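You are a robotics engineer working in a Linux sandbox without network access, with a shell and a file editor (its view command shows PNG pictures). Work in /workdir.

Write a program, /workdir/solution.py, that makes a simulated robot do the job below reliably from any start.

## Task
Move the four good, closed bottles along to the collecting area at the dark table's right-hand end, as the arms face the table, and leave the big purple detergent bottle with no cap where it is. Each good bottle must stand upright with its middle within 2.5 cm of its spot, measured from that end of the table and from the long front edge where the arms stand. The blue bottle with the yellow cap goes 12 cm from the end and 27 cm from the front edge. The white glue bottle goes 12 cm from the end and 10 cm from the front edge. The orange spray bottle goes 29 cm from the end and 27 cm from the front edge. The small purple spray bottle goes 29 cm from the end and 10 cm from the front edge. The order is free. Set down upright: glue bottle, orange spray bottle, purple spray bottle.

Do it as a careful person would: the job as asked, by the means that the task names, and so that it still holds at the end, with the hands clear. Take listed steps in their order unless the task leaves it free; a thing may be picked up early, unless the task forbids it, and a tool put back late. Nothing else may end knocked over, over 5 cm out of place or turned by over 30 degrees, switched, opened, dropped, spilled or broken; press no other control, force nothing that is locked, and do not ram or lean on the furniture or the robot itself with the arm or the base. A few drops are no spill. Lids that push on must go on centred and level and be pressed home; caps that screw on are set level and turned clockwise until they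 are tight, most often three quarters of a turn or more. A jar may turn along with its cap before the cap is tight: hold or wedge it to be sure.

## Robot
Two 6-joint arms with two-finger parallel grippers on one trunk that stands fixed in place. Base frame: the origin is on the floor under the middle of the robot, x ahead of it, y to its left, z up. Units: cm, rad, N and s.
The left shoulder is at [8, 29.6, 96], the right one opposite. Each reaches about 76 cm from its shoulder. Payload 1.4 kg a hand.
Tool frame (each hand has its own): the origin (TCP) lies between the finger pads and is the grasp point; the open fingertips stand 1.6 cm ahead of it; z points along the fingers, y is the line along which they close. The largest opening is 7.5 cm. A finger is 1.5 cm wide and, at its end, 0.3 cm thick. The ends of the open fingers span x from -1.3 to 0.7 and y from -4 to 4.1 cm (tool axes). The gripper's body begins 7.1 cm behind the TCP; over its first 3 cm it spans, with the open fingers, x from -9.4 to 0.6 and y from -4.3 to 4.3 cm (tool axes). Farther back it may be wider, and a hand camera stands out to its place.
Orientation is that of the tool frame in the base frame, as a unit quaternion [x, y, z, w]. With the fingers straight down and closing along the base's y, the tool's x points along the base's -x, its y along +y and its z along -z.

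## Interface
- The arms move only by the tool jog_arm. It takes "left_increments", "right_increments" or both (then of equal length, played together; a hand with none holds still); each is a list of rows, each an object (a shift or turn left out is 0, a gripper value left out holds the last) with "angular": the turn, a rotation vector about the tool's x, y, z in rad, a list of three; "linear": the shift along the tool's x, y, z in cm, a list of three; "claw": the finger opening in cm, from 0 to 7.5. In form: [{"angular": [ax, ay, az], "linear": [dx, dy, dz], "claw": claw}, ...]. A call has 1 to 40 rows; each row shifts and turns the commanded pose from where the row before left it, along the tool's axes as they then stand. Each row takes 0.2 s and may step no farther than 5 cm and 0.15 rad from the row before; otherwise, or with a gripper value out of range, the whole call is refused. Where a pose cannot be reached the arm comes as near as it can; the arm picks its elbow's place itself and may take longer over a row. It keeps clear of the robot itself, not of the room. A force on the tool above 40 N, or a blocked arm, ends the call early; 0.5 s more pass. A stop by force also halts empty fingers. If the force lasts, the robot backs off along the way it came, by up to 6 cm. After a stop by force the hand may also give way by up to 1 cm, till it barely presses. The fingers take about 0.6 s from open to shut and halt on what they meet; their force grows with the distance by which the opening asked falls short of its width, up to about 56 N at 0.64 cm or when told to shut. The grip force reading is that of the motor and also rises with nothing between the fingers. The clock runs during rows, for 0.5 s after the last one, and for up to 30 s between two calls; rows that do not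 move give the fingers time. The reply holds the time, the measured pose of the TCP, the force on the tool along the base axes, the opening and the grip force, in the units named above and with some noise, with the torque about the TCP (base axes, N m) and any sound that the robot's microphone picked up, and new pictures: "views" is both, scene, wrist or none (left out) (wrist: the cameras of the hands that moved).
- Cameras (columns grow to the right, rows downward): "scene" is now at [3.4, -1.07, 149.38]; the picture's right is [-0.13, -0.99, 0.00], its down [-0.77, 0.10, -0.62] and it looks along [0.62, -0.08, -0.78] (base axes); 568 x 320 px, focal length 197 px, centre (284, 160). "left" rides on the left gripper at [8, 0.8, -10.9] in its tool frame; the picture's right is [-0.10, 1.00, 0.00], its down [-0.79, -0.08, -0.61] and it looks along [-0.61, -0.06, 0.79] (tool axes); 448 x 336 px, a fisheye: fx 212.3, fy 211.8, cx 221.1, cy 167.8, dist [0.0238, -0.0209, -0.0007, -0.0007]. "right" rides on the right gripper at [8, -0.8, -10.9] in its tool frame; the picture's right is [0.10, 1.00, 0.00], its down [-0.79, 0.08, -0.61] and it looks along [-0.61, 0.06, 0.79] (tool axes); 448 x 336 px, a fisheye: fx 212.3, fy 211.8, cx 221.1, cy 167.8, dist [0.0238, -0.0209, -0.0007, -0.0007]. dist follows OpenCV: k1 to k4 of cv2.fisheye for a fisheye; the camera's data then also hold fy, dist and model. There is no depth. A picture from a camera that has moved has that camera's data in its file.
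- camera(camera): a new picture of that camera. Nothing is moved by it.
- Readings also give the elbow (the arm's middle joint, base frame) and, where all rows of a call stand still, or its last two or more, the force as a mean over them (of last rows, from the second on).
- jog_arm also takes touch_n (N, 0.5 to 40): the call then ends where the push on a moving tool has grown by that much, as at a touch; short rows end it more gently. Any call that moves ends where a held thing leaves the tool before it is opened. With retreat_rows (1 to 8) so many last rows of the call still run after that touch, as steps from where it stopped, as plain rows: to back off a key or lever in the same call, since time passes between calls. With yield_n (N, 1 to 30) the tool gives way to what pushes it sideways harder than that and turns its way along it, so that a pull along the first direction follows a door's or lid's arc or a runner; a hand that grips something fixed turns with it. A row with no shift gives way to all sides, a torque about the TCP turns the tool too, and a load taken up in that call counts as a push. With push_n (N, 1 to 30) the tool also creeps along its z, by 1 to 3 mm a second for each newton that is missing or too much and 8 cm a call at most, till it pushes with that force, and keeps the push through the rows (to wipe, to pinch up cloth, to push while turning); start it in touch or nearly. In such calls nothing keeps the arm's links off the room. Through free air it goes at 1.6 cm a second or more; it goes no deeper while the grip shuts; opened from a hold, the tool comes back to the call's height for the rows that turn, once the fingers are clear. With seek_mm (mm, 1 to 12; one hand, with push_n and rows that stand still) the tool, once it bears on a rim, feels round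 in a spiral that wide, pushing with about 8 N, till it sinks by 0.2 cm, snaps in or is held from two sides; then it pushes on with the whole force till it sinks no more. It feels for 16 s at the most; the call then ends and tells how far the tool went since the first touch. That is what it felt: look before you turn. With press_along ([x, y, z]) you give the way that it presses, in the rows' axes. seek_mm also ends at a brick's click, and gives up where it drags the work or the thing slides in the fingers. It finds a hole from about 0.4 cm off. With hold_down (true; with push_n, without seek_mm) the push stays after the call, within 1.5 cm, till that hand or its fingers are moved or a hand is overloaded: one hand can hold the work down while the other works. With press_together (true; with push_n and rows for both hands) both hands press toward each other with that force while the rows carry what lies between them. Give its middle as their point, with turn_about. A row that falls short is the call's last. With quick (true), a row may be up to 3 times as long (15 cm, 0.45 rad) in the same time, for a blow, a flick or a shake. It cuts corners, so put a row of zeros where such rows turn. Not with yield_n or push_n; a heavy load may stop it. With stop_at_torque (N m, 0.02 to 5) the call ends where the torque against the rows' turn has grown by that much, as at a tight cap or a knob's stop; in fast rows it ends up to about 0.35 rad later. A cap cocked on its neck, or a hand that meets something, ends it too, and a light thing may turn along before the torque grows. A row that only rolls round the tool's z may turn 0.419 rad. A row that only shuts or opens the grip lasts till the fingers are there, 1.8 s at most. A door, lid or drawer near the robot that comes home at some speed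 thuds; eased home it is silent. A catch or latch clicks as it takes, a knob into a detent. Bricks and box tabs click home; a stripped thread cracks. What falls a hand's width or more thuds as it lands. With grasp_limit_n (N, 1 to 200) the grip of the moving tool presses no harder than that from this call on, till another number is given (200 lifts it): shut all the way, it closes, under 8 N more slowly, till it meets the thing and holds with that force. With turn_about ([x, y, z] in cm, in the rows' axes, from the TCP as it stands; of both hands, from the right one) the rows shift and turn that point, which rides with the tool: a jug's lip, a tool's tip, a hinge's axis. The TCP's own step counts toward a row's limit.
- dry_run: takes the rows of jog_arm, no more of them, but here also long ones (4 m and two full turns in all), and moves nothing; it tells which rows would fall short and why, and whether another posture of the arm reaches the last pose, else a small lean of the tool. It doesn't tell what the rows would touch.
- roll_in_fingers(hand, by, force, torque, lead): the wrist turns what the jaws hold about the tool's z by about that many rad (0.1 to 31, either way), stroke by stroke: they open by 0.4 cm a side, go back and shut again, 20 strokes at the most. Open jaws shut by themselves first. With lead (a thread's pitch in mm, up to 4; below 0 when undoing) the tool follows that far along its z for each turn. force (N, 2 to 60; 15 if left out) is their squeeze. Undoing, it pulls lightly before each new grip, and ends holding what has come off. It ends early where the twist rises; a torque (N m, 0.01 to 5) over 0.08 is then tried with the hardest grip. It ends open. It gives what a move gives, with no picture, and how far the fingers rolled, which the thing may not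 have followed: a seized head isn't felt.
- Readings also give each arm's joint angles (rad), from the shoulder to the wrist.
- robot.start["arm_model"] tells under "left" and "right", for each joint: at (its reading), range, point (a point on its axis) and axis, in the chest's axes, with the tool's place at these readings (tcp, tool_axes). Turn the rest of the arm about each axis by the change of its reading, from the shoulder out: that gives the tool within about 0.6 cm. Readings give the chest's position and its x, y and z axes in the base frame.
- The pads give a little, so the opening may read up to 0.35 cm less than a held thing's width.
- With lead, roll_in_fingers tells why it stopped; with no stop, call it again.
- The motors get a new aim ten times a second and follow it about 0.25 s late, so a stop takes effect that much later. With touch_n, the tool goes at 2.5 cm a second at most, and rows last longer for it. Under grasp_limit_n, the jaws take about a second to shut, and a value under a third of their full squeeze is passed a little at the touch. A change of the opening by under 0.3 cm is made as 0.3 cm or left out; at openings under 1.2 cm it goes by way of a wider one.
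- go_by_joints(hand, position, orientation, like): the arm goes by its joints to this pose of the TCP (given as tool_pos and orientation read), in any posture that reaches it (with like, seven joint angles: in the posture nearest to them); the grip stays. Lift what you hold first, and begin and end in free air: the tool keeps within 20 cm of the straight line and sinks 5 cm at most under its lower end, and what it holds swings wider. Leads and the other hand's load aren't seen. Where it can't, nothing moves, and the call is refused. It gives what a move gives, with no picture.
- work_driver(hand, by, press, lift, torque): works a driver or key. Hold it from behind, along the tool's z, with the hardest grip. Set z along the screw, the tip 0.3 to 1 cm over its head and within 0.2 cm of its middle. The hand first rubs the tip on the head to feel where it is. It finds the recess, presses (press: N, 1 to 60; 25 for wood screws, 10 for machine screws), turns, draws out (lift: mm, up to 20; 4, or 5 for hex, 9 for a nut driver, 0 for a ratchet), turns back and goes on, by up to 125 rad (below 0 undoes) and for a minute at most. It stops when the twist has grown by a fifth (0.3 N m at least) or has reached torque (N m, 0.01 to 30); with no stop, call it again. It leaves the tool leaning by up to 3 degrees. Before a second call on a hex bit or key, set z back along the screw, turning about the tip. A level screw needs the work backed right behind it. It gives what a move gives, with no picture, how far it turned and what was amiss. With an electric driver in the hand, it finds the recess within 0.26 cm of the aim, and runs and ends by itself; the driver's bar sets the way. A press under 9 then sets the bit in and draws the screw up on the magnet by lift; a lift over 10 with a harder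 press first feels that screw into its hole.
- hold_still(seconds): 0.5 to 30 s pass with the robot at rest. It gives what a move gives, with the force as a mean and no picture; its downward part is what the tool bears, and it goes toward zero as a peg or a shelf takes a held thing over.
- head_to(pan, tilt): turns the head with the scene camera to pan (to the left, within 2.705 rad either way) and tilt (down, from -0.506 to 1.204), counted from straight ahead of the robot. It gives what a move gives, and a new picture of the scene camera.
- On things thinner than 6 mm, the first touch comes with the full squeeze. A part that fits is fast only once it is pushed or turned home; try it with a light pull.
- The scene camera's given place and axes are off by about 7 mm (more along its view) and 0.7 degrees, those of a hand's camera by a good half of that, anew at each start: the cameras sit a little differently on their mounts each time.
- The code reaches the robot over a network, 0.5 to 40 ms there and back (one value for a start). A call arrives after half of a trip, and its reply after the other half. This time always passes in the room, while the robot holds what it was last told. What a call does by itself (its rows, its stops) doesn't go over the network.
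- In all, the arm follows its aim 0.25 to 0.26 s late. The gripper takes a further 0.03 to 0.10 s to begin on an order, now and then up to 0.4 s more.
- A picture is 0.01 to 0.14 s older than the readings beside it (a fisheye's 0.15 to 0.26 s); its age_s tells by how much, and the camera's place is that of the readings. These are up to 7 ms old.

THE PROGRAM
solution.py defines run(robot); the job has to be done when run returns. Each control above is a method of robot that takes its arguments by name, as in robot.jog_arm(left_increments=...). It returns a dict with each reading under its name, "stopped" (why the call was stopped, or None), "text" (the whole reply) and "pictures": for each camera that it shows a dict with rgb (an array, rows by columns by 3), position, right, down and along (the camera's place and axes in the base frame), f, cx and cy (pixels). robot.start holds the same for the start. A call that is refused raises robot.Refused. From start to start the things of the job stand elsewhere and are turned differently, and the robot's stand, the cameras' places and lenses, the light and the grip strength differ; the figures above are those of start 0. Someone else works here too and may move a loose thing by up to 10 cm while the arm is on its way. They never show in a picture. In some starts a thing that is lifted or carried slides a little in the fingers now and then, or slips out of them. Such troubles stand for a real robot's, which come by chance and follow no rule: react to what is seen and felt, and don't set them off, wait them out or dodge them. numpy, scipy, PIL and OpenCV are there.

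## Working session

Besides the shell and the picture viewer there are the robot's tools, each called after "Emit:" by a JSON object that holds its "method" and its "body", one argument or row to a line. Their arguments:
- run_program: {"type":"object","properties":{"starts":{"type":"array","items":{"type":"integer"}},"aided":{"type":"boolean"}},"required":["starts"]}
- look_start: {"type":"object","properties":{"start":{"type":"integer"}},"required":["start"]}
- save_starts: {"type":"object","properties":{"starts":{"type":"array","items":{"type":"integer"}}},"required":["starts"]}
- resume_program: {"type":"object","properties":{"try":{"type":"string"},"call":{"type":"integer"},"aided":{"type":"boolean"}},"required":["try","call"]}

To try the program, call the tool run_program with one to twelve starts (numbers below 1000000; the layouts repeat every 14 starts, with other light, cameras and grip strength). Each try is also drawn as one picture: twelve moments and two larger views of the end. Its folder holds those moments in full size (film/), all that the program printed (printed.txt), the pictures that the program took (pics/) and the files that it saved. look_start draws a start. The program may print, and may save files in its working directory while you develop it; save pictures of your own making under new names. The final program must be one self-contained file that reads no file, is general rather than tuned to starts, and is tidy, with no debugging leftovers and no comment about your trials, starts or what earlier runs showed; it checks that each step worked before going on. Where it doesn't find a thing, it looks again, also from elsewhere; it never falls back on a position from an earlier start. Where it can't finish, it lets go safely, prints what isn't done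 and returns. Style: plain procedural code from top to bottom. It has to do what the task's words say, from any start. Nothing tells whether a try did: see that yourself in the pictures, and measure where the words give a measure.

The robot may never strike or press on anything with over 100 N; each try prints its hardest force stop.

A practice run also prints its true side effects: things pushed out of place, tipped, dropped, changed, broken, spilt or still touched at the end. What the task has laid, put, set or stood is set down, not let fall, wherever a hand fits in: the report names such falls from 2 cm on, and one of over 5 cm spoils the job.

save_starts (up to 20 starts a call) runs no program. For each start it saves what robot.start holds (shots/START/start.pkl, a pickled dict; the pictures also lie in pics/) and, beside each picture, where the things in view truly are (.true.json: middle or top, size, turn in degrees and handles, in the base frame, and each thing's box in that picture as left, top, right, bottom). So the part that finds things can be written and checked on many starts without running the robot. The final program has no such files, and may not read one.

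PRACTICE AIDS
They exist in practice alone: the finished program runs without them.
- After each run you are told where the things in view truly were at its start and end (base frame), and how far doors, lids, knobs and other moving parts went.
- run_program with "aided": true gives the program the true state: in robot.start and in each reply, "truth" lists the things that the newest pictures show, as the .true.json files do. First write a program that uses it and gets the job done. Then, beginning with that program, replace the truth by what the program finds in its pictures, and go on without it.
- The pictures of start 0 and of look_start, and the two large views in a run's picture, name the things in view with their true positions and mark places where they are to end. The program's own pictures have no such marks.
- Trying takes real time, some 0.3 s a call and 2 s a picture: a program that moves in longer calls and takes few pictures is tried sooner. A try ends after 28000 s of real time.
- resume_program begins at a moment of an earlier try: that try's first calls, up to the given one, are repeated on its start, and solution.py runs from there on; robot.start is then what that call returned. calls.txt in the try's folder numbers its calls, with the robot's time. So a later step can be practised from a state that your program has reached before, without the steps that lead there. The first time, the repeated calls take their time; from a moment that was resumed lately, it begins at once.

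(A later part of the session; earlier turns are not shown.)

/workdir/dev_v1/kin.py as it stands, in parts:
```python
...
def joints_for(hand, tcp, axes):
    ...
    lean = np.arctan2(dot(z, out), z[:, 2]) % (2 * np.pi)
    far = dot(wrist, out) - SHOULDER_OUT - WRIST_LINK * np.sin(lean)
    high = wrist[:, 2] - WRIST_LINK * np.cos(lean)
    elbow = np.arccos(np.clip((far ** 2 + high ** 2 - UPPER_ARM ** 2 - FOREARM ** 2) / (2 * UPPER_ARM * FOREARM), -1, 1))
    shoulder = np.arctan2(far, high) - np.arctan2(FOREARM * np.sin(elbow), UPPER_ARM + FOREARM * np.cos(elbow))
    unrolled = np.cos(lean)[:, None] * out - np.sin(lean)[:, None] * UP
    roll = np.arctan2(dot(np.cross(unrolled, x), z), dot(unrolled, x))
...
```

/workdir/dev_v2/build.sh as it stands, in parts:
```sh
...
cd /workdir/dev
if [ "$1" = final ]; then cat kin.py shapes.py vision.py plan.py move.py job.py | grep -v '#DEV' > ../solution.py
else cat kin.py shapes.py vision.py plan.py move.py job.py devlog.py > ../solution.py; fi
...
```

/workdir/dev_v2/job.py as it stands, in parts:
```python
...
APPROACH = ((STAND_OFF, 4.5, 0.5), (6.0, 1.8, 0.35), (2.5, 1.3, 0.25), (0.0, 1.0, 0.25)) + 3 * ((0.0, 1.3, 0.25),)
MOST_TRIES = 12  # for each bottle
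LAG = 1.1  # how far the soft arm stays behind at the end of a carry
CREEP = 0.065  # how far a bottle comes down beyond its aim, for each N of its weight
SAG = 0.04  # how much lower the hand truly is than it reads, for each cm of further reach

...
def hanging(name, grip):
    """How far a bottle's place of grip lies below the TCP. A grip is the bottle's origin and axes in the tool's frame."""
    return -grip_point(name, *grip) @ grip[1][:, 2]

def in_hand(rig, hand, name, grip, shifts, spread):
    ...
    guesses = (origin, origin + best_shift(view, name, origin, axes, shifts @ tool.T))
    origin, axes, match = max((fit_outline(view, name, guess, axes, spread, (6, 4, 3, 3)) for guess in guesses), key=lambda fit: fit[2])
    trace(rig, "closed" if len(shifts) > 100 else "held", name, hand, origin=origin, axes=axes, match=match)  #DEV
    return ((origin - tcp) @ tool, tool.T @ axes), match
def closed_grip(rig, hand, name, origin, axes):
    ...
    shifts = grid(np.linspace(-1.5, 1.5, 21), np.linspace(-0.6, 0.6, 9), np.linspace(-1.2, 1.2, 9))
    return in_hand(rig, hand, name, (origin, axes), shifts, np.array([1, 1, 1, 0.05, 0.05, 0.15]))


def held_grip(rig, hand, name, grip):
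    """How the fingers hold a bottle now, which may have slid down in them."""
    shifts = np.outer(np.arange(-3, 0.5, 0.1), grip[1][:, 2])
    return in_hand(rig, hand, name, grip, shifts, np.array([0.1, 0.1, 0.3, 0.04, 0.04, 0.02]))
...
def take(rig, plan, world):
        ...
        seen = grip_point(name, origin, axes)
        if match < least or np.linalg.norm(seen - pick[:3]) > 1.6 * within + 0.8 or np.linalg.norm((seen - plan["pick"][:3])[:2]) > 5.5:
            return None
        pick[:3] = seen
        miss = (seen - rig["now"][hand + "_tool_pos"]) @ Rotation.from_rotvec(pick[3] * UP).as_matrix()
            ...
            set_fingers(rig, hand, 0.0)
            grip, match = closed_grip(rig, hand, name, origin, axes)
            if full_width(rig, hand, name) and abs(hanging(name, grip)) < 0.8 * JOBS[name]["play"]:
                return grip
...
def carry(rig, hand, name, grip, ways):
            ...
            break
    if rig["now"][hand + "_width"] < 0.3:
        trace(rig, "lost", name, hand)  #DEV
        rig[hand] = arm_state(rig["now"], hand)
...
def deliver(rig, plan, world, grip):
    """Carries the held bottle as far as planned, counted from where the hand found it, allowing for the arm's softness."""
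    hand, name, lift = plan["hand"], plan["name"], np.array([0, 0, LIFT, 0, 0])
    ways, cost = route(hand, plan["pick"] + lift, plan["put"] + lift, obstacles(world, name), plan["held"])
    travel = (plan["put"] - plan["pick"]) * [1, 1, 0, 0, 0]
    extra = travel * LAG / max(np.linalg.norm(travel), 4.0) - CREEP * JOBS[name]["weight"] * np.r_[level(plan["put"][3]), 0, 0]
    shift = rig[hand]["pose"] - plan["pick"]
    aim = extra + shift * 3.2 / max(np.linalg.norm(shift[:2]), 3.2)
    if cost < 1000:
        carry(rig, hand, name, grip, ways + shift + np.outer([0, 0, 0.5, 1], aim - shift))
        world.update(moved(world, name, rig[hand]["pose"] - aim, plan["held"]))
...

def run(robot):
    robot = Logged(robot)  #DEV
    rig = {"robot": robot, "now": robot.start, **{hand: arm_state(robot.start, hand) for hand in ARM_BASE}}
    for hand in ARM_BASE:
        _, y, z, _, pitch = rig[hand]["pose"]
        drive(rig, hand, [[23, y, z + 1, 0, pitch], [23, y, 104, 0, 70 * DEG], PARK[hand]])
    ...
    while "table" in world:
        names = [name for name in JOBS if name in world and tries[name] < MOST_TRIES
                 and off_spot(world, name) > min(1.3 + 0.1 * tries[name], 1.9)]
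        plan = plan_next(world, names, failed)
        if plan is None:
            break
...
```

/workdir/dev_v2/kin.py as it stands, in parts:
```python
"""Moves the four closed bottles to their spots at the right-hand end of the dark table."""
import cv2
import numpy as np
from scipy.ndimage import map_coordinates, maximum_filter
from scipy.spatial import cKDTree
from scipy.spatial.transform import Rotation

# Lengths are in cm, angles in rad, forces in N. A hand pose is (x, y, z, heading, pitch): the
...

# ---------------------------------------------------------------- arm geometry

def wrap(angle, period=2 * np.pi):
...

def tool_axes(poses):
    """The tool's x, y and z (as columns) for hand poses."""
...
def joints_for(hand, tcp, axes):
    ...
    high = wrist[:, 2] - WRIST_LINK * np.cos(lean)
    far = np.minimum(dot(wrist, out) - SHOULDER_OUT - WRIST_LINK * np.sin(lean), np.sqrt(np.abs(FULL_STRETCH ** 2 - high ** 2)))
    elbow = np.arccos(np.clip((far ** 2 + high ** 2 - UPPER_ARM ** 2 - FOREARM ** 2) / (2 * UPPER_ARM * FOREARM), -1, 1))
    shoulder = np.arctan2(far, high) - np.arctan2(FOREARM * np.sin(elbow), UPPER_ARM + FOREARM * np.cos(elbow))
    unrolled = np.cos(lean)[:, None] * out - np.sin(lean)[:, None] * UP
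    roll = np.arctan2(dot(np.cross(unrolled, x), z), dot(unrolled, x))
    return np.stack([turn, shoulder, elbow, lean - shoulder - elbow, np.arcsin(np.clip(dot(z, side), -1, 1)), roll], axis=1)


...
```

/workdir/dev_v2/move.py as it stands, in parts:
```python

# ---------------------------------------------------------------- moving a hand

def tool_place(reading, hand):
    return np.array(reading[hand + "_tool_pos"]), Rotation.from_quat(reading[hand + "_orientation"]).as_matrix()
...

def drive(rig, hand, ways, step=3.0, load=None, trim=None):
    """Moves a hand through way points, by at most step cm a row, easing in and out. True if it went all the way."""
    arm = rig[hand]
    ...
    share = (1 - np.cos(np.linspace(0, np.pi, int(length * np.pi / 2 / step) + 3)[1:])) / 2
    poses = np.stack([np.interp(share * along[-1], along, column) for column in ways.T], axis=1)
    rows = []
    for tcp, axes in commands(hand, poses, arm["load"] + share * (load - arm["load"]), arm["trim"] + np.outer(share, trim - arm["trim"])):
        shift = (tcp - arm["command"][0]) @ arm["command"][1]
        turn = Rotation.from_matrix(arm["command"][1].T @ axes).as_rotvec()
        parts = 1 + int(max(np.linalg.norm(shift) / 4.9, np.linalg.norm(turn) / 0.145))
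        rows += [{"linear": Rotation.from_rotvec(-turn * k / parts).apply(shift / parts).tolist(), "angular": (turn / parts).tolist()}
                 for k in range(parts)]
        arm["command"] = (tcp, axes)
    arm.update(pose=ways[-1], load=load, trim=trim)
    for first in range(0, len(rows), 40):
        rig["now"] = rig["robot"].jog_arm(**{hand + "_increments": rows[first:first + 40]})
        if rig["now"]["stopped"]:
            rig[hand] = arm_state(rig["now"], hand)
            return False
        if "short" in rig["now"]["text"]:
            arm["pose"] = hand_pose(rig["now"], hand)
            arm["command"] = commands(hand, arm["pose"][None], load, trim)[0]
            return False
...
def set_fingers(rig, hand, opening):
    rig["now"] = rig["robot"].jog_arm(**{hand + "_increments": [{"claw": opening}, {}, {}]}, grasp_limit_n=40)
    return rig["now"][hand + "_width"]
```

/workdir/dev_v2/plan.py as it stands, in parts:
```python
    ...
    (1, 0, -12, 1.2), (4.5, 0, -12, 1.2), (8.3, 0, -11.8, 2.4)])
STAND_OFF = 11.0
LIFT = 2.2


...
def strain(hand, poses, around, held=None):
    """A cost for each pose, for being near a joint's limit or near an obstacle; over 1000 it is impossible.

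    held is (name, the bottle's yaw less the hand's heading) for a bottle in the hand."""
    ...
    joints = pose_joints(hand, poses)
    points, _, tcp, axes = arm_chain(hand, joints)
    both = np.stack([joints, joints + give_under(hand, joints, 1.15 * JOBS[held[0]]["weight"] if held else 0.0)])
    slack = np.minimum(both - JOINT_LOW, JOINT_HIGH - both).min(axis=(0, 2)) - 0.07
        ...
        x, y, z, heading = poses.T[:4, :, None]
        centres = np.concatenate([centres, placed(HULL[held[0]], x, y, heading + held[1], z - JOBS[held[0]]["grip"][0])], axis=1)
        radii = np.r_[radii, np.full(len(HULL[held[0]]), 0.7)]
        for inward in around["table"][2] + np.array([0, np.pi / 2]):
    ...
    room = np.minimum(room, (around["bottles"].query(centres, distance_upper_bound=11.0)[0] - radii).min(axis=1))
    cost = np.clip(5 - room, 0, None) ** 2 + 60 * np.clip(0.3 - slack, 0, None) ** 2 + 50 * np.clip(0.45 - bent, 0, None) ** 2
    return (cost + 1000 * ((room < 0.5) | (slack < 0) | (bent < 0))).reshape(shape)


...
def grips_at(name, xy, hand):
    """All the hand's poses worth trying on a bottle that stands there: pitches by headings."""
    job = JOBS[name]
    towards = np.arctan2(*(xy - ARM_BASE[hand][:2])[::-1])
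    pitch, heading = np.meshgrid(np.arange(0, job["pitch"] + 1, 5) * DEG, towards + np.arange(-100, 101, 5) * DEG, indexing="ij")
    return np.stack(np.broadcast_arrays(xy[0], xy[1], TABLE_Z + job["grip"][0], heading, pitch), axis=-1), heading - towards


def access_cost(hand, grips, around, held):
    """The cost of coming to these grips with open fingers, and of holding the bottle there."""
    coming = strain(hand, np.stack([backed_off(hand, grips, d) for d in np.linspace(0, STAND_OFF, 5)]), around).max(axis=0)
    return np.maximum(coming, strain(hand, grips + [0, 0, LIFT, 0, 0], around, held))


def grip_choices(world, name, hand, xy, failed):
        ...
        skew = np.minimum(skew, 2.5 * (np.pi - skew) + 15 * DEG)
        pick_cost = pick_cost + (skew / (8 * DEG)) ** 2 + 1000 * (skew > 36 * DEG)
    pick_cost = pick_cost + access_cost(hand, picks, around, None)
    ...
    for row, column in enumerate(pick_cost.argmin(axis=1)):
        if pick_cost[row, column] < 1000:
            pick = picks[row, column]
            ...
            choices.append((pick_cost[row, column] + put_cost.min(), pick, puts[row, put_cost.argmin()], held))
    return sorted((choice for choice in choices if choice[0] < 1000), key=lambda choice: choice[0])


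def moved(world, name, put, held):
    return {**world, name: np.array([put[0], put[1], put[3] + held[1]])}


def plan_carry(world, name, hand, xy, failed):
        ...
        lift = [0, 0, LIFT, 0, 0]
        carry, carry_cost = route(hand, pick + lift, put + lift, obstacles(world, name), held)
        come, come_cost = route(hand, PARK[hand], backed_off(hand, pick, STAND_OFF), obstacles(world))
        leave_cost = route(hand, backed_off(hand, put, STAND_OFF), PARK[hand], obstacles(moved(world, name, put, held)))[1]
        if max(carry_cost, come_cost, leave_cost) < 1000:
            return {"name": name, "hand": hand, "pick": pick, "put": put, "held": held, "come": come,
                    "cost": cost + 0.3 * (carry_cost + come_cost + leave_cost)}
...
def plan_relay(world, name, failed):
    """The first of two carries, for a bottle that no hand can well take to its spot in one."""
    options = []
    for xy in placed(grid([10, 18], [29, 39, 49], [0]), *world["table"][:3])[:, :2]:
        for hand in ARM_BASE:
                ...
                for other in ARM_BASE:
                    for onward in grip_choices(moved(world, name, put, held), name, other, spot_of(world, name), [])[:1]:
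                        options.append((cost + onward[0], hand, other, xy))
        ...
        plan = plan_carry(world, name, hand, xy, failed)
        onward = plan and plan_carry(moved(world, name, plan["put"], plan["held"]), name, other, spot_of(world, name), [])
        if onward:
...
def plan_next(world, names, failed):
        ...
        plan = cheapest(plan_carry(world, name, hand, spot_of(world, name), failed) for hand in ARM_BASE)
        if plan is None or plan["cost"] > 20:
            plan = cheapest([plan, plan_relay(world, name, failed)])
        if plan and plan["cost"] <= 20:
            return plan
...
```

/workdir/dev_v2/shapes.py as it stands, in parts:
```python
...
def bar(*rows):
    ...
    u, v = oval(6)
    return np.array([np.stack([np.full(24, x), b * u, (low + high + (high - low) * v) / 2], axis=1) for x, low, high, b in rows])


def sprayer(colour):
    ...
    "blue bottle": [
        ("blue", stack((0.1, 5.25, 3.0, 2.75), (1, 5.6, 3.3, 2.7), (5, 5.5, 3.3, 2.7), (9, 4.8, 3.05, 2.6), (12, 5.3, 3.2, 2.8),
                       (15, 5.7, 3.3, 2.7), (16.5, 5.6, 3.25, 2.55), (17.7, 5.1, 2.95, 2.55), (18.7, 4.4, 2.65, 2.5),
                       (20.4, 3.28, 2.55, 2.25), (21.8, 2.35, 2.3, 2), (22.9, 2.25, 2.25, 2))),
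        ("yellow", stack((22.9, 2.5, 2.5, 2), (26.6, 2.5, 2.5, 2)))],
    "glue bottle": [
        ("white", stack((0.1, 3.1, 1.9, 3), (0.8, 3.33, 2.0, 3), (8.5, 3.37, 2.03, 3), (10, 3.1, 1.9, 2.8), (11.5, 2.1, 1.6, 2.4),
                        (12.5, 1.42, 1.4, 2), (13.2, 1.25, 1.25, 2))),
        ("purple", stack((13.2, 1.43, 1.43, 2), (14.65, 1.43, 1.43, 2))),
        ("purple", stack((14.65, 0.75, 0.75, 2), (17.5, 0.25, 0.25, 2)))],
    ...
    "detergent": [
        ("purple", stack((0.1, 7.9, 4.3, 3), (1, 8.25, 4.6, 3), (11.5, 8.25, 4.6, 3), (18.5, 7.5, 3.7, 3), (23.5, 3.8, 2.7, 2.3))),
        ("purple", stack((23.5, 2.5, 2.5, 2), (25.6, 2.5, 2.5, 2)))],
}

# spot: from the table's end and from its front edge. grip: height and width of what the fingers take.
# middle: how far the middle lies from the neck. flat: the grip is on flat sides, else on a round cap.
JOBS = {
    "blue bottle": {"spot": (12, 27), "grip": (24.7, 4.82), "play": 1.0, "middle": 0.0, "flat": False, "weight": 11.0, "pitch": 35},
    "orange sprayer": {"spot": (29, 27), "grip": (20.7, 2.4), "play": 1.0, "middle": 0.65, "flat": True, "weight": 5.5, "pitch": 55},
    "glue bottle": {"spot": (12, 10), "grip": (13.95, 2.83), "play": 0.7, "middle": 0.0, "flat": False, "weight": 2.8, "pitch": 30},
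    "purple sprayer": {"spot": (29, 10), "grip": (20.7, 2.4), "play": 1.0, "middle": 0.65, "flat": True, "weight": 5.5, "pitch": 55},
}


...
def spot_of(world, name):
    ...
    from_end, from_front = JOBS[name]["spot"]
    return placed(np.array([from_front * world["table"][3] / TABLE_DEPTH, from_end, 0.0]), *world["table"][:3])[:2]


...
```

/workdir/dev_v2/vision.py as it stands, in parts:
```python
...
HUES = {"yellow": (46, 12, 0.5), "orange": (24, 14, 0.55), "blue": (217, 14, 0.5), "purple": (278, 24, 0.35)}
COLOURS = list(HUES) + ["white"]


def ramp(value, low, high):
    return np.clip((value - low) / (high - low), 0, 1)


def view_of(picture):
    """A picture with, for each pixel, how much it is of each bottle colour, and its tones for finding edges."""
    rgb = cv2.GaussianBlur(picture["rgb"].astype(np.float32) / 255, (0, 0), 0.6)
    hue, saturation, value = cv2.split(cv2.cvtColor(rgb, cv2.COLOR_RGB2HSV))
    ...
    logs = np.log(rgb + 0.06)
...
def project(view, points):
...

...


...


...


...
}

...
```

```bash
cd /workdir/dev && cp ../solution.py /tmp/before.py && cat > /tmp/tidy.py <<'EOF'
import sys
def sub(fn, pairs):
    s = open(fn).read()
    for a, b in pairs:
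        assert s.count(a) == 1, (fn, s.count(a), a)
        s = s.replace(a, b)
    open(fn, 'w').write(s)

sub('kin.py', [
('''"""Moves the four closed bottles to their spots at the right-hand end of the dark table."""
''', '''"""Moves the four closed bottles to their spots at the right-hand end of the dark table.

The head camera finds the table's corner and the bottles. A hand takes one bottle at a time by its cap or
its spray head, guided by the hand's camera, carries it just above the table and stands it down. After each
carry the head camera measures again, and a bottle that is not close to its spot is taken once more.
"""
'''),
('''    far = np.minimum(dot(wrist, out) - SHOULDER_OUT - WRIST_LINK * np.sin(lean), np.sqrt(np.abs(FULL_STRETCH ** 2 - high ** 2)))
    elbow = np.arccos(np.clip((far ** 2 + high ** 2 - UPPER_ARM ** 2 - FOREARM ** 2) / (2 * UPPER_ARM * FOREARM), -1, 1))
''', '''    far = dot(wrist, out) - SHOULDER_OUT - WRIST_LINK * np.sin(lean)
    far = np.minimum(far, np.sqrt(np.abs(FULL_STRETCH ** 2 - high ** 2)))
    cosine = (far ** 2 + high ** 2 - UPPER_ARM ** 2 - FOREARM ** 2) / (2 * UPPER_ARM * FOREARM)
    elbow = np.arccos(np.clip(cosine, -1, 1))
'''),
('''    roll = np.arctan2(dot(np.cross(unrolled, x), z), dot(unrolled, x))
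    return np.stack([turn, shoulder, elbow, lean - shoulder - elbow, np.arcsin(np.clip(dot(z, side), -1, 1)), roll], axis=1)
''', '''    yaw = np.arcsin(np.clip(dot(z, side), -1, 1))
    roll = np.arctan2(dot(np.cross(unrolled, x), z), dot(unrolled, x))
    return np.stack([turn, shoulder, elbow, lean - shoulder - elbow, yaw, roll], axis=1)
'''),
('''def tool_axes(poses):''', '''def ramp(value, low, high):
    return np.clip((value - low) / (high - low), 0, 1)


def grid(*ranges):
    return np.stack(np.meshgrid(*ranges, indexing="ij"), axis=-1).reshape(-1, len(ranges))


def tool_axes(poses):'''),
('''# ---------------------------------------------------------------- arm geometry
''', '''# ---------------------------------------------------------------- geometry
'''),
])

sub('shapes.py', [
('''    return np.array([np.stack([np.full(24, x), b * u, (low + high + (high - low) * v) / 2], axis=1) for x, low, high, b in rows])
''', '''    return np.array([np.stack([np.full(24, x), b * u, (low + high + (high - low) * v) / 2], axis=1)
                     for x, low, high, b in rows])
'''),
('''        ("blue", stack((0.1, 5.25, 3.0, 2.75), (1, 5.6, 3.3, 2.7), (5, 5.5, 3.3, 2.7), (9, 4.8, 3.05, 2.6), (12, 5.3, 3.2, 2.8),
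                       (15, 5.7, 3.3, 2.7), (16.5, 5.6, 3.25, 2.55), (17.7, 5.1, 2.95, 2.55), (18.7, 4.4, 2.65, 2.5),
                       (20.4, 3.28, 2.55, 2.25), (21.8, 2.35, 2.3, 2), (22.9, 2.25, 2.25, 2))),
''', '''        ("blue", stack((0.1, 5.25, 3.0, 2.75), (1, 5.6, 3.3, 2.7), (5, 5.5, 3.3, 2.7), (9, 4.8, 3.05, 2.6),
                       (12, 5.3, 3.2, 2.8), (15, 5.7, 3.3, 2.7), (16.5, 5.6, 3.25, 2.55), (17.7, 5.1, 2.95, 2.55),
                       (18.7, 4.4, 2.65, 2.5), (20.4, 3.28, 2.55, 2.25), (21.8, 2.35, 2.3, 2), (22.9, 2.25, 2.25, 2))),
'''),
('''        ("white", stack((0.1, 3.1, 1.9, 3), (0.8, 3.33, 2.0, 3), (8.5, 3.37, 2.03, 3), (10, 3.1, 1.9, 2.8), (11.5, 2.1, 1.6, 2.4),
                        (12.5, 1.42, 1.4, 2), (13.2, 1.25, 1.25, 2))),
''', '''        ("white", stack((0.1, 3.1, 1.9, 3), (0.8, 3.33, 2.0, 3), (8.5, 3.37, 2.03, 3), (10, 3.1, 1.9, 2.8),
                        (11.5, 2.1, 1.6, 2.4), (12.5, 1.42, 1.4, 2), (13.2, 1.25, 1.25, 2))),
'''),
('''        ("purple", stack((0.1, 7.9, 4.3, 3), (1, 8.25, 4.6, 3), (11.5, 8.25, 4.6, 3), (18.5, 7.5, 3.7, 3), (23.5, 3.8, 2.7, 2.3))),
''', '''        ("purple", stack((0.1, 7.9, 4.3, 3), (1, 8.25, 4.6, 3), (11.5, 8.25, 4.6, 3), (18.5, 7.5, 3.7, 3),
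                         (23.5, 3.8, 2.7, 2.3))),
'''),
('''# spot: from the table's end and from its front edge. grip: height and width of what the fingers take.
# middle: how far the middle lies from the neck. flat: the grip is on flat sides, else on a round cap.
JOBS = {
    "blue bottle": {"spot": (12, 27), "grip": (24.7, 4.82), "play": 1.0, "middle": 0.0, "flat": False, "weight": 11.0, "pitch": 35},
    "orange sprayer": {"spot": (29, 27), "grip": (20.7, 2.4), "play": 1.0, "middle": 0.65, "flat": True, "weight": 5.5, "pitch": 55},
    "glue bottle": {"spot": (12, 10), "grip": (13.95, 2.83), "play": 0.7, "middle": 0.0, "flat": False, "weight": 2.8, "pitch": 30},
    "purple sprayer": {"spot": (29, 10), "grip": (20.7, 2.4), "play": 1.0, "middle": 0.65, "flat": True, "weight": 5.5, "pitch": 55},
}
''', '''# spot: from the table's end and from its front edge. middle: how far the bottle's middle lies from its neck.
# grip: height and width of what the fingers take. play: how far above or below that height they still hold.
# flat: the grip is on flat sides, else on a round cap. pitch: the steepest that the hand may take, in degrees.
JOBS = {
    "blue bottle": {"spot": (12, 27), "middle": 0.0, "weight": 11.0,
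                    "grip": (24.7, 4.82), "play": 1.0, "flat": False, "pitch": 35},
    "orange sprayer": {"spot": (29, 27), "middle": 0.65, "weight": 5.5,
                       "grip": (20.7, 2.4), "play": 1.0, "flat": True, "pitch": 55},
    "glue bottle": {"spot": (12, 10), "middle": 0.0, "weight": 2.8,
                    "grip": (13.95, 2.83), "play": 0.7, "flat": False, "pitch": 30},
    "purple sprayer": {"spot": (29, 10), "middle": 0.65, "weight": 5.5,
                       "grip": (20.7, 2.4), "play": 1.0, "flat": True, "pitch": 55},
}
'''),
('''    return placed(np.array([from_front * world["table"][3] / TABLE_DEPTH, from_end, 0.0]), *world["table"][:3])[:2]
''', '''    x, y, yaw, depth = world["table"]
    return placed(np.array([from_front * depth / TABLE_DEPTH, from_end, 0.0]), x, y, yaw)[:2]
'''),
])

sub('vision.py', [
('''COLOURS = list(HUES) + ["white"]


def ramp(value, low, high):
    return np.clip((value - low) / (high - low), 0, 1)
''', '''COLOURS = list(HUES) + ["white"]
# Points on the side that faces the head camera at which each colour of a bottle is sure to show: (height, radius).
MARKS = {
    "blue bottle": {"yellow": [(24.5, 2.0), (26.6, 0)], "blue": [(16.5, 3.2), (19, 2.8), (21, 2.4)]},
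    "glue bottle": {"purple": [(14.2, 1.2), (15.3, 0.3)], "white": [(7.5, 2.0), (9.5, 2.0), (11, 1.7), (12, 1.4)]},
    "orange sprayer": {"white": [(21.5, 0.8), (22.5, 0)], "orange": [(8, 2.5), (11, 2.0), (13.5, 1.5), (17, 1.6)]},
    "purple sprayer": {"white": [(21.5, 0.8), (22.5, 0)], "orange": [(17, 1.6)],
                       "purple": [(8, 2.5), (11, 2.0), (13.5, 1.5)]},
    "detergent": {"purple": [(12, 4.5), (15, 4.5), (18, 4.5), (21, 4.5), (24, 2.5), (26, 1.0), (26.5, -2.0)]},
}
STANDING = np.array([5, 5, 0.01, 0.001, 0.001, 1.0])  # a standing bottle may shift and turn, but not rise or lean
END_OFFSET = 0.4  # the top's end lies this far beyond the place where its darkness seems to end
'''),
('''    maps = [ramp(np.abs(wrap(hue - middle, 360)), 1.4 * half, 0.8 * half) * ramp(saturation, least - 0.12, least + 0.08)
            * ramp(value, 0.05, 0.12) for middle, half, least in HUES.values()]
''', '''    maps = [ramp(np.abs(wrap(hue - middle, 360)), 1.4 * half, 0.8 * half)
            * ramp(saturation, least - 0.12, least + 0.08) * ramp(value, 0.05, 0.12)
            for middle, half, least in HUES.values()]
'''),
('''            maps[COLOURS.index(colour)] = np.maximum(maps[COLOURS.index(colour)], 0.55 * ramp(value, darkest + 0.08, darkest))
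''', '''            index = COLOURS.index(colour)
            maps[index] = np.maximum(maps[index], 0.55 * ramp(value, darkest + 0.08, darkest))
'''),
('''    x, y, z = np.moveaxis((points - view["position"]) @ np.array([view["right"], view["down"], view["along"]]).T, -1, 0)
''', '''    camera_axes = np.array([view["right"], view["down"], view["along"]])
    x, y, z = np.moveaxis((points - view["position"]) @ camera_axes.T, -1, 0)
'''),
('''    slabs = [(COLOURS.index(colour), np.vstack(pair)) for colour, rings in SHAPES[name] for pair in zip(rings, rings[1:])]
''', '''    slabs = [(COLOURS.index(colour), np.vstack(pair))
             for colour, rings in SHAPES[name] for pair in zip(rings, rings[1:])]
'''),
('''    height, width = view["rgb"].shape[:2]
    labels = np.full((height, width), -1, np.int8)
    found = []
''', '''    labels = np.full(view["rgb"].shape[:2], -1, np.int8)
    spacing = 3.0 if "dist" in view else 1.5
    found = []
'''),
('''        walk = np.interp(np.arange(0, lengths.sum(), 3.0 if "dist" in view else 1.5), np.r_[0, lengths.cumsum()], np.arange(len(first) + 1))
        edge, share = walk.astype(int), (walk % 1)[:, None]
        found.append(np.column_stack([(1 - share) * corners[first[edge]] + share * corners[second[edge]],
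                                      (edges[:, ::-1] * [1, -1] / lengths[:, None])[edge], np.full(len(edge), colour)]))
''', '''        normals = edges[:, ::-1] * [1, -1] / lengths[:, None]
        walk = np.interp(np.arange(0, lengths.sum(), spacing), np.r_[0, lengths.cumsum()], np.arange(len(first) + 1))
        edge, share = walk.astype(int), (walk % 1)[:, None]
        points = (1 - share) * corners[first[edge]] + share * corners[second[edge]]
        found.append(np.column_stack([points, normals[edge], np.full(len(edge), colour)]))
'''),
('''    inner, outer = (map_coordinates(labels, (pixels + side * found[:, 3:5]).T[::-1], order=0, cval=-2) for side in (-1.2, 1.6))
''', '''    inner, outer = (map_coordinates(labels, (pixels + side * found[:, 3:5]).T[::-1], order=0, cval=-2)
                    for side in (-1.2, 1.6))
'''),
('''    contrast = np.linalg.norm([sample(tone, pixels + step * normals) - sample(tone, pixels - step * normals) for tone in view["tones"]], axis=0)
    inside = np.maximum(*(colour_at(view, colours, pixels - deep * normals) for deep in (step + 0.8, max(step + 0.8, 0.45 * zoom))))
    outside = colour_at(view, colours, pixels + (step + 1.1) * normals) * np.where(colours == COLOURS.index("white"), 0.3, 0.7)
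    return contrast / (contrast + 0.3), inside * (1 - outside)
''', '''    contrast = np.linalg.norm([sample(tone, pixels + step * normals) - sample(tone, pixels - step * normals)
                               for tone in view["tones"]], axis=0)
    depths = (step + 0.8, max(step + 0.8, 0.45 * zoom))
    inside = np.maximum(*(colour_at(view, colours, pixels - depth * normals) for depth in depths))
    outside = colour_at(view, colours, pixels + (step + 1.1) * normals)
    return contrast / (contrast + 0.3), inside * (1 - outside * np.where(colours == COLOURS.index("white"), 0.3, 0.7))
'''),
('''        contrast, belongs = edge_strength(view, pixels[:, None] + offsets[:, None] * normals[:, None], normals[:, None], colours[:, None],
                                          max(0.9, 0.09 * zoom), zoom)
''', '''        across = pixels[:, None] + offsets[:, None] * normals[:, None]
        contrast, belongs = edge_strength(view, across, normals[:, None], colours[:, None], max(0.9, 0.09 * zoom), zoom)
'''),
('''        slopes = np.stack([dot(project(view, centre + arms + 0.01 * move) - pixels, normals) / 0.01 for move in moves], axis=1)
''', '''        slopes = np.stack([dot(project(view, centre + arms + 0.01 * move) - pixels, normals) / 0.01
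                           for move in moves], axis=1)
'''),
('''            change = np.linalg.solve((slopes.T * trust) @ slopes / 6 + np.diag(spread ** -2.0), (slopes.T * trust) @ gaps / 6 - total / spread ** 2)
''', '''            change = np.linalg.solve((slopes.T * trust) @ slopes / 6 + np.diag(spread ** -2.0),
                                     (slopes.T * trust) @ gaps / 6 - total / spread ** 2)
'''),
('''    contrast, belongs = edge_strength(view, project(view, points + shifts[:, None]), normals, colours, 2.5 if "dist" in view else 1.2, zoom)
''', '''    pixels = project(view, points + shifts[:, None])
    contrast, belongs = edge_strength(view, pixels, normals, colours, 2.5 if "dist" in view else 1.2, zoom)
'''),
('''def grid(*ranges):
    return np.stack(np.meshgrid(*ranges, indexing="ij"), axis=-1).reshape(-1, len(ranges))


STANDING = np.array([5, 5, 0.01, 0.001, 0.001, 1.0])
# Heights on the side that faces the head camera at which each colour of a bottle is sure to show: (height, radius).
MARKS = {
    "blue bottle": {"yellow": [(24.5, 2.0), (26.6, 0)], "blue": [(16.5, 3.2), (19, 2.8), (21, 2.4)]},
    "glue bottle": {"purple": [(14.2, 1.2), (15.3, 0.3)], "white": [(7.5, 2.0), (9.5, 2.0), (11, 1.7), (12, 1.4)]},
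    "orange sprayer": {"white": [(21.5, 0.8), (22.5, 0)], "orange": [(8, 2.5), (11, 2.0), (13.5, 1.5), (17, 1.6)]},
    "purple sprayer": {"white": [(21.5, 0.8), (22.5, 0)], "orange": [(17, 1.6)], "purple": [(8, 2.5), (11, 2.0), (13.5, 1.5)]},
    "detergent": {"purple": [(12, 4.5), (15, 4.5), (18, 4.5), (21, 4.5), (24, 2.5), (26, 1.0), (26.5, -2.0)]},
}


''', ''),
('''        score = score * np.mean([sample(view["maps"][COLOURS.index(colour)], project(view, spots + height * UP + radius * facing))
                                 for height, radius in marks], axis=0)
''', '''        image = view["maps"][COLOURS.index(colour)]
        score = score * np.mean([sample(image, project(view, spots + height * UP + radius * facing))
                                 for height, radius in marks], axis=0)
'''),
('''    trials = []
''', '''    fits = []
'''),
('''            trials.append(fit_outline(view, name, origin, axes, STANDING, (3, 2)))
    trials = [fit_outline(view, name, origin, axes, STANDING, (2.5, 2, 1.5, 1.5)) for origin, axes, _ in sorted(trials, key=lambda t: -t[2])[:4]]
    origin, axes, match = max(trials, key=lambda trial: trial[2], default=(*upright([0, 0, 0]), 0.0))
''', '''            fits.append(fit_outline(view, name, origin, axes, STANDING, (3, 2)))
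    fits = [fit_outline(view, name, origin, axes, STANDING, (2.5, 2, 1.5, 1.5))
            for origin, axes, _ in sorted(fits, key=lambda fit: -fit[2])[:4]]
    origin, axes, match = max(fits, key=lambda fit: fit[2], default=(*upright([0, 0, 0]), 0.0))
'''),
('''    shifts = grid(np.linspace(-within, within, 7), across, across[4:-4]) @ np.array([ahead, side, np.cross(ahead, side)])
''', '''    directions = np.array([ahead, side, np.cross(ahead, side)])
    shifts = grid(np.linspace(-within, within, 7), across, across[4:-4]) @ directions
'''),
('''    """The table's right front corner (x, y, yaw) with the depth that the table seems to have, and how plainly they show.
''', '''    """The table's right front corner with the depth that the top seems to have (x, y, yaw, depth), and the match.
'''),
('''    front, yaw, front_step = strongest_step(view, warmth + 0.3 * light, TABLE_Z * UP, 0.0, np.arange(20, 60, 0.1), np.arange(-25, 30.0))
''', '''    front, yaw, front_step = strongest_step(view, warmth + 0.3 * light, TABLE_Z * UP, 0.0,
                                            np.arange(20, 60, 0.1), np.arange(-25, 30.0))
'''),
('''    other = np.maximum(ramp(warmth - np.median(sample(warmth, top)), 0.03, 0.25), ramp(light - np.median(sample(light, top)), 0.35, 0.9))
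    end, _, end_step = strongest_step(view, other, front + 16 * depth, yaw + np.pi / 2, np.arange(-65, -10, 0.1), np.arange(-13, 13, 0.5))
    corner = front + (dot(end - front, length) - 0.4) * length
    back, _, back_step = strongest_step(view, other, corner + 18 * length, yaw + np.pi, np.arange(-44, -34, 0.1), np.arange(-13, 13, 0.5))
''', '''    other = np.maximum(ramp(warmth - np.median(sample(warmth, top)), 0.03, 0.25),
                       ramp(light - np.median(sample(light, top)), 0.35, 0.9))
    end, _, end_step = strongest_step(view, other, front + 16 * depth, yaw + np.pi / 2,
                                      np.arange(-65, -10, 0.1), np.arange(-13, 13, 0.5))
    corner = front + (dot(end - front, length) - END_OFFSET) * length
    back, _, back_step = strongest_step(view, other, corner + 18 * length, yaw + np.pi,
                                        np.arange(-44, -34, 0.1), np.arange(-13, 13, 0.5))
'''),
])

sub('plan.py', [
('''STAND_OFF = 11.0
LIFT = 2.2
''', '''STAND_OFF = 11.0  # how far from a grip the hand stops for its first look
LIFT = 2.2  # how high a bottle is carried over the table
IMPOSSIBLE = 1000  # the cost from which a pose or a way cannot be used
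EASY = 20  # the cost up to which a carry is made without looking for a better one
'''),
('''    """A cost for each pose, for being near a joint's limit or near an obstacle; over 1000 it is impossible.
''', '''    """A cost for each pose, for being near a joint's limit, an obstacle or, with a bottle, the table's edge.
'''),
('''        centres = np.concatenate([centres, placed(HULL[held[0]], x, y, heading + held[1], z - JOBS[held[0]]["grip"][0])], axis=1)
''', '''        bottle = placed(HULL[held[0]], x, y, heading + held[1], z - JOBS[held[0]]["grip"][0])
        centres = np.concatenate([centres, bottle], axis=1)
'''),
('''    cost = np.clip(5 - room, 0, None) ** 2 + 60 * np.clip(0.3 - slack, 0, None) ** 2 + 50 * np.clip(0.45 - bent, 0, None) ** 2
    return (cost + 1000 * ((room < 0.5) | (slack < 0) | (bent < 0))).reshape(shape)
''', '''    cost = np.maximum(5 - room, 0) ** 2 + 60 * np.maximum(0.3 - slack, 0) ** 2 + 50 * np.maximum(0.45 - bent, 0) ** 2
    return (cost + IMPOSSIBLE * ((room < 0.5) | (slack < 0) | (bent < 0))).reshape(shape)
'''),
('''    points, _, tcp, axes = arm_chain(hand, joints)
''', '''    points, _, _, axes = arm_chain(hand, joints)
'''),
('''    """All the hand's poses worth trying on a bottle that stands there: pitches by headings."""
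''', '''    """The hand's poses worth trying on a bottle that stands there (pitches by headings), and how far each is swung."""
'''),
('''    pitch, heading = np.meshgrid(np.arange(0, job["pitch"] + 1, 5) * DEG, towards + np.arange(-100, 101, 5) * DEG, indexing="ij")
    return np.stack(np.broadcast_arrays(xy[0], xy[1], TABLE_Z + job["grip"][0], heading, pitch), axis=-1), heading - towards
''', '''    pitch, swing = np.meshgrid(np.arange(0, job["pitch"] + 1, 5) * DEG, np.arange(-100, 101, 5) * DEG, indexing="ij")
    return np.stack(np.broadcast_arrays(xy[0], xy[1], TABLE_Z + job["grip"][0], towards + swing, pitch), axis=-1), swing
'''),
('''    coming = strain(hand, np.stack([backed_off(hand, grips, d) for d in np.linspace(0, STAND_OFF, 5)]), around).max(axis=0)
    return np.maximum(coming, strain(hand, grips + [0, 0, LIFT, 0, 0], around, held))
''', '''    coming = np.stack([backed_off(hand, grips, distance) for distance in np.linspace(0, STAND_OFF, 5)])
    return np.maximum(strain(hand, coming, around).max(axis=0), strain(hand, grips + [0, 0, LIFT, 0, 0], around, held))
'''),
('''+ 1000 * (skew > 36 * DEG)''', '''+ IMPOSSIBLE * (skew > 36 * DEG)'''),
('''        if pick_cost[row, column] < 1000:''', '''        if pick_cost[row, column] < IMPOSSIBLE:'''),
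('''if choice[0] < 1000), key''', '''if choice[0] < IMPOSSIBLE), key'''),
('''def moved(world, name, put, held):
''', '''def moved(world, name, put, held):
    """The world as it is once the held bottle has been let go at this pose of the hand."""
'''),
('''        carry, carry_cost = route(hand, pick + lift, put + lift, obstacles(world, name), held)
        come, come_cost = route(hand, PARK[hand], backed_off(hand, pick, STAND_OFF), obstacles(world))
        leave_cost = route(hand, backed_off(hand, put, STAND_OFF), PARK[hand], obstacles(moved(world, name, put, held)))[1]
        if max(carry_cost, come_cost, leave_cost) < 1000:
''', '''        after = moved(world, name, put, held)
        come, come_cost = route(hand, PARK[hand], backed_off(hand, pick, STAND_OFF), obstacles(world))
        _, carry_cost = route(hand, pick + lift, put + lift, obstacles(world, name), held)
        _, leave_cost = route(hand, backed_off(hand, put, STAND_OFF), PARK[hand], obstacles(after))
        if max(carry_cost, come_cost, leave_cost) < IMPOSSIBLE:
'''),
('''    options = []
    for xy in''', '''    options, spot = [], spot_of(world, name)
    for xy in'''),
('''grip_choices(moved(world, name, put, held), name, other, spot_of(world, name), [])[:1]''', '''grip_choices(moved(world, name, put, held), name, other, spot, [])[:1]'''),
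('''plan["held"]), name, other, spot_of(world, name), [])''', '''plan["held"]), name, other, spot, [])'''),
('''plan["cost"] > 20:''', '''plan["cost"] > EASY:'''),
('''plan["cost"] <= 20:''', '''plan["cost"] <= EASY:'''),
])

sub('move.py', [
('''    poses = np.stack([np.interp(share * along[-1], along, column) for column in ways.T], axis=1)
    rows = []
    for tcp, axes in commands(hand, poses, arm["load"] + share * (load - arm["load"]), arm["trim"] + np.outer(share, trim - arm["trim"])):
        shift = (tcp - arm["command"][0]) @ arm["command"][1]
        turn = Rotation.from_matrix(arm["command"][1].T @ axes).as_rotvec()
        parts = 1 + int(max(np.linalg.norm(shift) / 4.9, np.linalg.norm(turn) / 0.145))
        rows += [{"linear": Rotation.from_rotvec(-turn * k / parts).apply(shift / parts).tolist(), "angular": (turn / parts).tolist()}
                 for k in range(parts)]
        arm["command"] = (tcp, axes)
''', '''    poses = np.stack([np.interp(share * along[-1], along, column) for column in ways.T], axis=1)
    loads = arm["load"] + share * (load - arm["load"])
    trims = arm["trim"] + np.outer(share, trim - arm["trim"])
    rows = []
    for command in commands(hand, poses, loads, trims):
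        rows += rows_between(arm["command"], command)
        arm["command"] = command
'''),
('''def drive(rig, hand, ways, step=3.0, load=None, trim=None):
''', '''def rows_between(first, second):
    """Rows of jog_arm, each within its limits, that lead from one place and axes of the tool to another."""
    shift = (second[0] - first[0]) @ first[1]
    turn = Rotation.from_matrix(first[1].T @ second[1]).as_rotvec()
    parts = 1 + int(max(np.linalg.norm(shift) / 4.9, np.linalg.norm(turn) / 0.145))
    return [{"linear": Rotation.from_rotvec(-turn * k / parts).apply(shift / parts).tolist(),
             "angular": (turn / parts).tolist()} for k in range(parts)]


def drive(rig, hand, ways, step=3.0, load=None, trim=None):
'''),
('''        rig["now"] = rig["robot"].jog_arm(**{hand + "_increments": rows[first:first + 40]})
        if rig["now"]["stopped"]:
''', '''        try:
            rig["now"] = rig["robot"].jog_arm(**{hand + "_increments": rows[first:first + 40]})
            stopped = rig["now"]["stopped"]
        except rig["robot"].Refused:
            stopped = True
        if stopped:
'''),
('''        if "short" in rig["now"]["text"]:
''', '''        if "short" in rig["now"]["text"]:  # a row fell short and ended the call
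'''),
('''    return rig["now"][hand + "_width"]
''', ''),
('''# ---------------------------------------------------------------- moving a hand
''', '''# ---------------------------------------------------------------- moving a hand
# The rig holds the robot, its newest readings ("now") and the state of each arm.
'''),
])

sub('job.py', [
('''MOST_TRIES = 12  # for each bottle
''', '''MOST_TRIES = 12  # for each bottle
MOST_MISPLACED = 5.5  # a bottle that the hand finds farther than this from the plan needs a new plan
MOST_MISREAD = 3.2  # up to this, the hand's and the head's views differ by the arm's own error, which the aim shares
'''),
('''    origin, axes, match = max((fit_outline(view, name, guess, axes, spread, (6, 4, 3, 3)) for guess in guesses), key=lambda fit: fit[2])
''', '''    fits = [fit_outline(view, name, guess, axes, spread, (6, 4, 3, 3)) for guess in guesses]
    origin, axes, match = max(fits, key=lambda fit: fit[2])
'''),
('''    """How far a bottle's place of grip lies below the TCP. A grip is the bottle's origin and axes in the tool's frame."""
''', '''    """How far a bottle's place of grip lies below the TCP. A grip is the bottle's origin and axes in tool axes."""
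'''),
('''    return in_hand(rig, hand, name, (origin, axes), shifts, np.array([1, 1, 1, 0.05, 0.05, 0.15]))
''', '''    return in_hand(rig, hand, name, (origin, axes), shifts, np.array([1, 1, 1, 0.05, 0.05, 0.15]))[0]
'''),
('''    """How the fingers hold a bottle now, which may have slid down in them."""
''', '''    """How the fingers hold a bottle now, which may have slid down in them, and the match."""
'''),
('''        if match < least or np.linalg.norm(seen - pick[:3]) > 1.6 * within + 0.8 or np.linalg.norm((seen - plan["pick"][:3])[:2]) > 5.5:
            return None
''', '''        jump, misplaced = np.linalg.norm(seen - pick[:3]), np.linalg.norm(seen[:2] - plan["pick"][:2])
        if match < least or jump > 1.6 * within + 0.8 or misplaced > MOST_MISPLACED:
            return None
'''),
('''            grip, match = closed_grip(rig, hand, name, origin, axes)
''', '''            grip = closed_grip(rig, hand, name, origin, axes)
'''),
('''    """Carries the held bottle as far as planned, counted from where the hand found it, allowing for the arm's softness."""
''', '''    """Carries the held bottle as far as planned from where the hand found it, allowing for the arm's softness."""
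'''),
('''    extra = travel * LAG / max(np.linalg.norm(travel), 4.0) - CREEP * JOBS[name]["weight"] * np.r_[level(plan["put"][3]), 0, 0]
    shift = rig[hand]["pose"] - plan["pick"]
    aim = extra + shift * 3.2 / max(np.linalg.norm(shift[:2]), 3.2)
    if cost < 1000:
''', '''    lag = travel * LAG / max(np.linalg.norm(travel), 4.0)
    creep = CREEP * JOBS[name]["weight"] * np.r_[level(plan["put"][3]), 0, 0]
    shift = rig[hand]["pose"] - plan["pick"]
    aim = lag - creep + shift * MOST_MISREAD / max(np.linalg.norm(shift[:2]), MOST_MISREAD)
    if cost < IMPOSSIBLE:
'''),
('''    if rig["now"][hand + "_width"] < 0.3:
''', '''    if rig["now"][hand + "_width"] < 0.3:  # the bottle has slipped out
'''),
('''def run(robot):
''', '''def unfinished(world, tries):
    """The bottles that are still to be moved. The closeness asked for eases with each try at a bottle."""
    return [name for name in JOBS if name in world and tries[name] < MOST_TRIES
            and off_spot(world, name) > min(1.3 + 0.1 * tries[name], 1.9)]


def run(robot):
'''),
('''        names = [name for name in JOBS if name in world and tries[name] < MOST_TRIES
                 and off_spot(world, name) > min(1.3 + 0.1 * tries[name], 1.9)]
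        plan = plan_next(world, names, failed)
''', '''        plan = plan_next(world, unfinished(world, tries), failed)
'''),
('''    for hand in ARM_BASE:
        _, y, z, _, pitch''', '''    for hand in ARM_BASE:  # back, up and aside, out of the head camera's view of the table
        _, y, z, _, pitch'''),
])
EOF
python3 /tmp/tidy.py && ./build.sh final && awk 'length>120{print FNR": "length": "$0}' ../solution.py; cat lib.py; grep -n "trace\|DEV\|trial" ../solution.py
```

```text
923 ../solution.py
import pickle,time,sys,json,glob
exec(''.join(open(f'/workdir/dev/{n}.py').read() for n in ('kin','shapes','vision','plan','move','job')))
np.set_printoptions(precision=2,suppress=True,linewidth=170)
def true_place(n,t):
    yaw=wrap(t['yaw']*DEG+np.pi); m=JOBS.get(n,{}).get('middle',0)
    return np.array([t['centre'][0]-m*np.cos(yaw),t['centre'][1]-m*np.sin(yaw),yaw])
def draw(view,fits,box=None,s=3,text=''):
    im=cv2.resize((255*(view['rgb']/255)**.7).astype(np.uint8)[...,::-1],None,fx=s,fy=s,interpolation=cv2.INTER_CUBIC)
    for n,o,a in fits:
        p,nr,c=outline(view,n,o,a)
        for u in project(view,o+p@a.T): cv2.circle(im,tuple(np.round((u+.5)*s-.5).astype(int).tolist()),1 if s>3 else 0,(0,255,0),-1)
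    if box is not None: im=im[int(box[1]*s):int(box[3]*s),int(box[0]*s):int(box[2]*s)].copy()
    if 'dist' in view: im=cv2.rotate(im,cv2.ROTATE_180)
    cv2.putText(im,text,(3,14),0,.5,(0,0,255),1)
    return im
def tile(ims,cols,out='/workdir/pics/m.png'):
    H=max(i.shape[0] for i in ims);W=max(i.shape[1] for i in ims)
    M=np.zeros(((len(ims)+cols-1)//cols*H,cols*W,3),np.uint8)
    for k,i in enumerate(ims): M[k//cols*H:k//cols*H+i.shape[0],k%cols*W:k%cols*W+i.shape[1]]=i
    cv2.imwrite(out,M)
NM={'fabric softener':'blue bottle','glue bottle':'glue bottle','stain spray bottle':'orange sprayer','linen spray bottle':'purple sprayer','laundry detergent':'detergent'}
def truth_of(r,T=None):
    T={} if T is None else T
    for t in r.get('truth',[]):
        if t['name'] in NM: T[NM[t['name']]]=t
        if t['name']=='table right end': T['corner']=np.array(t['top'][:2])-[19.5,19]
    return T
```

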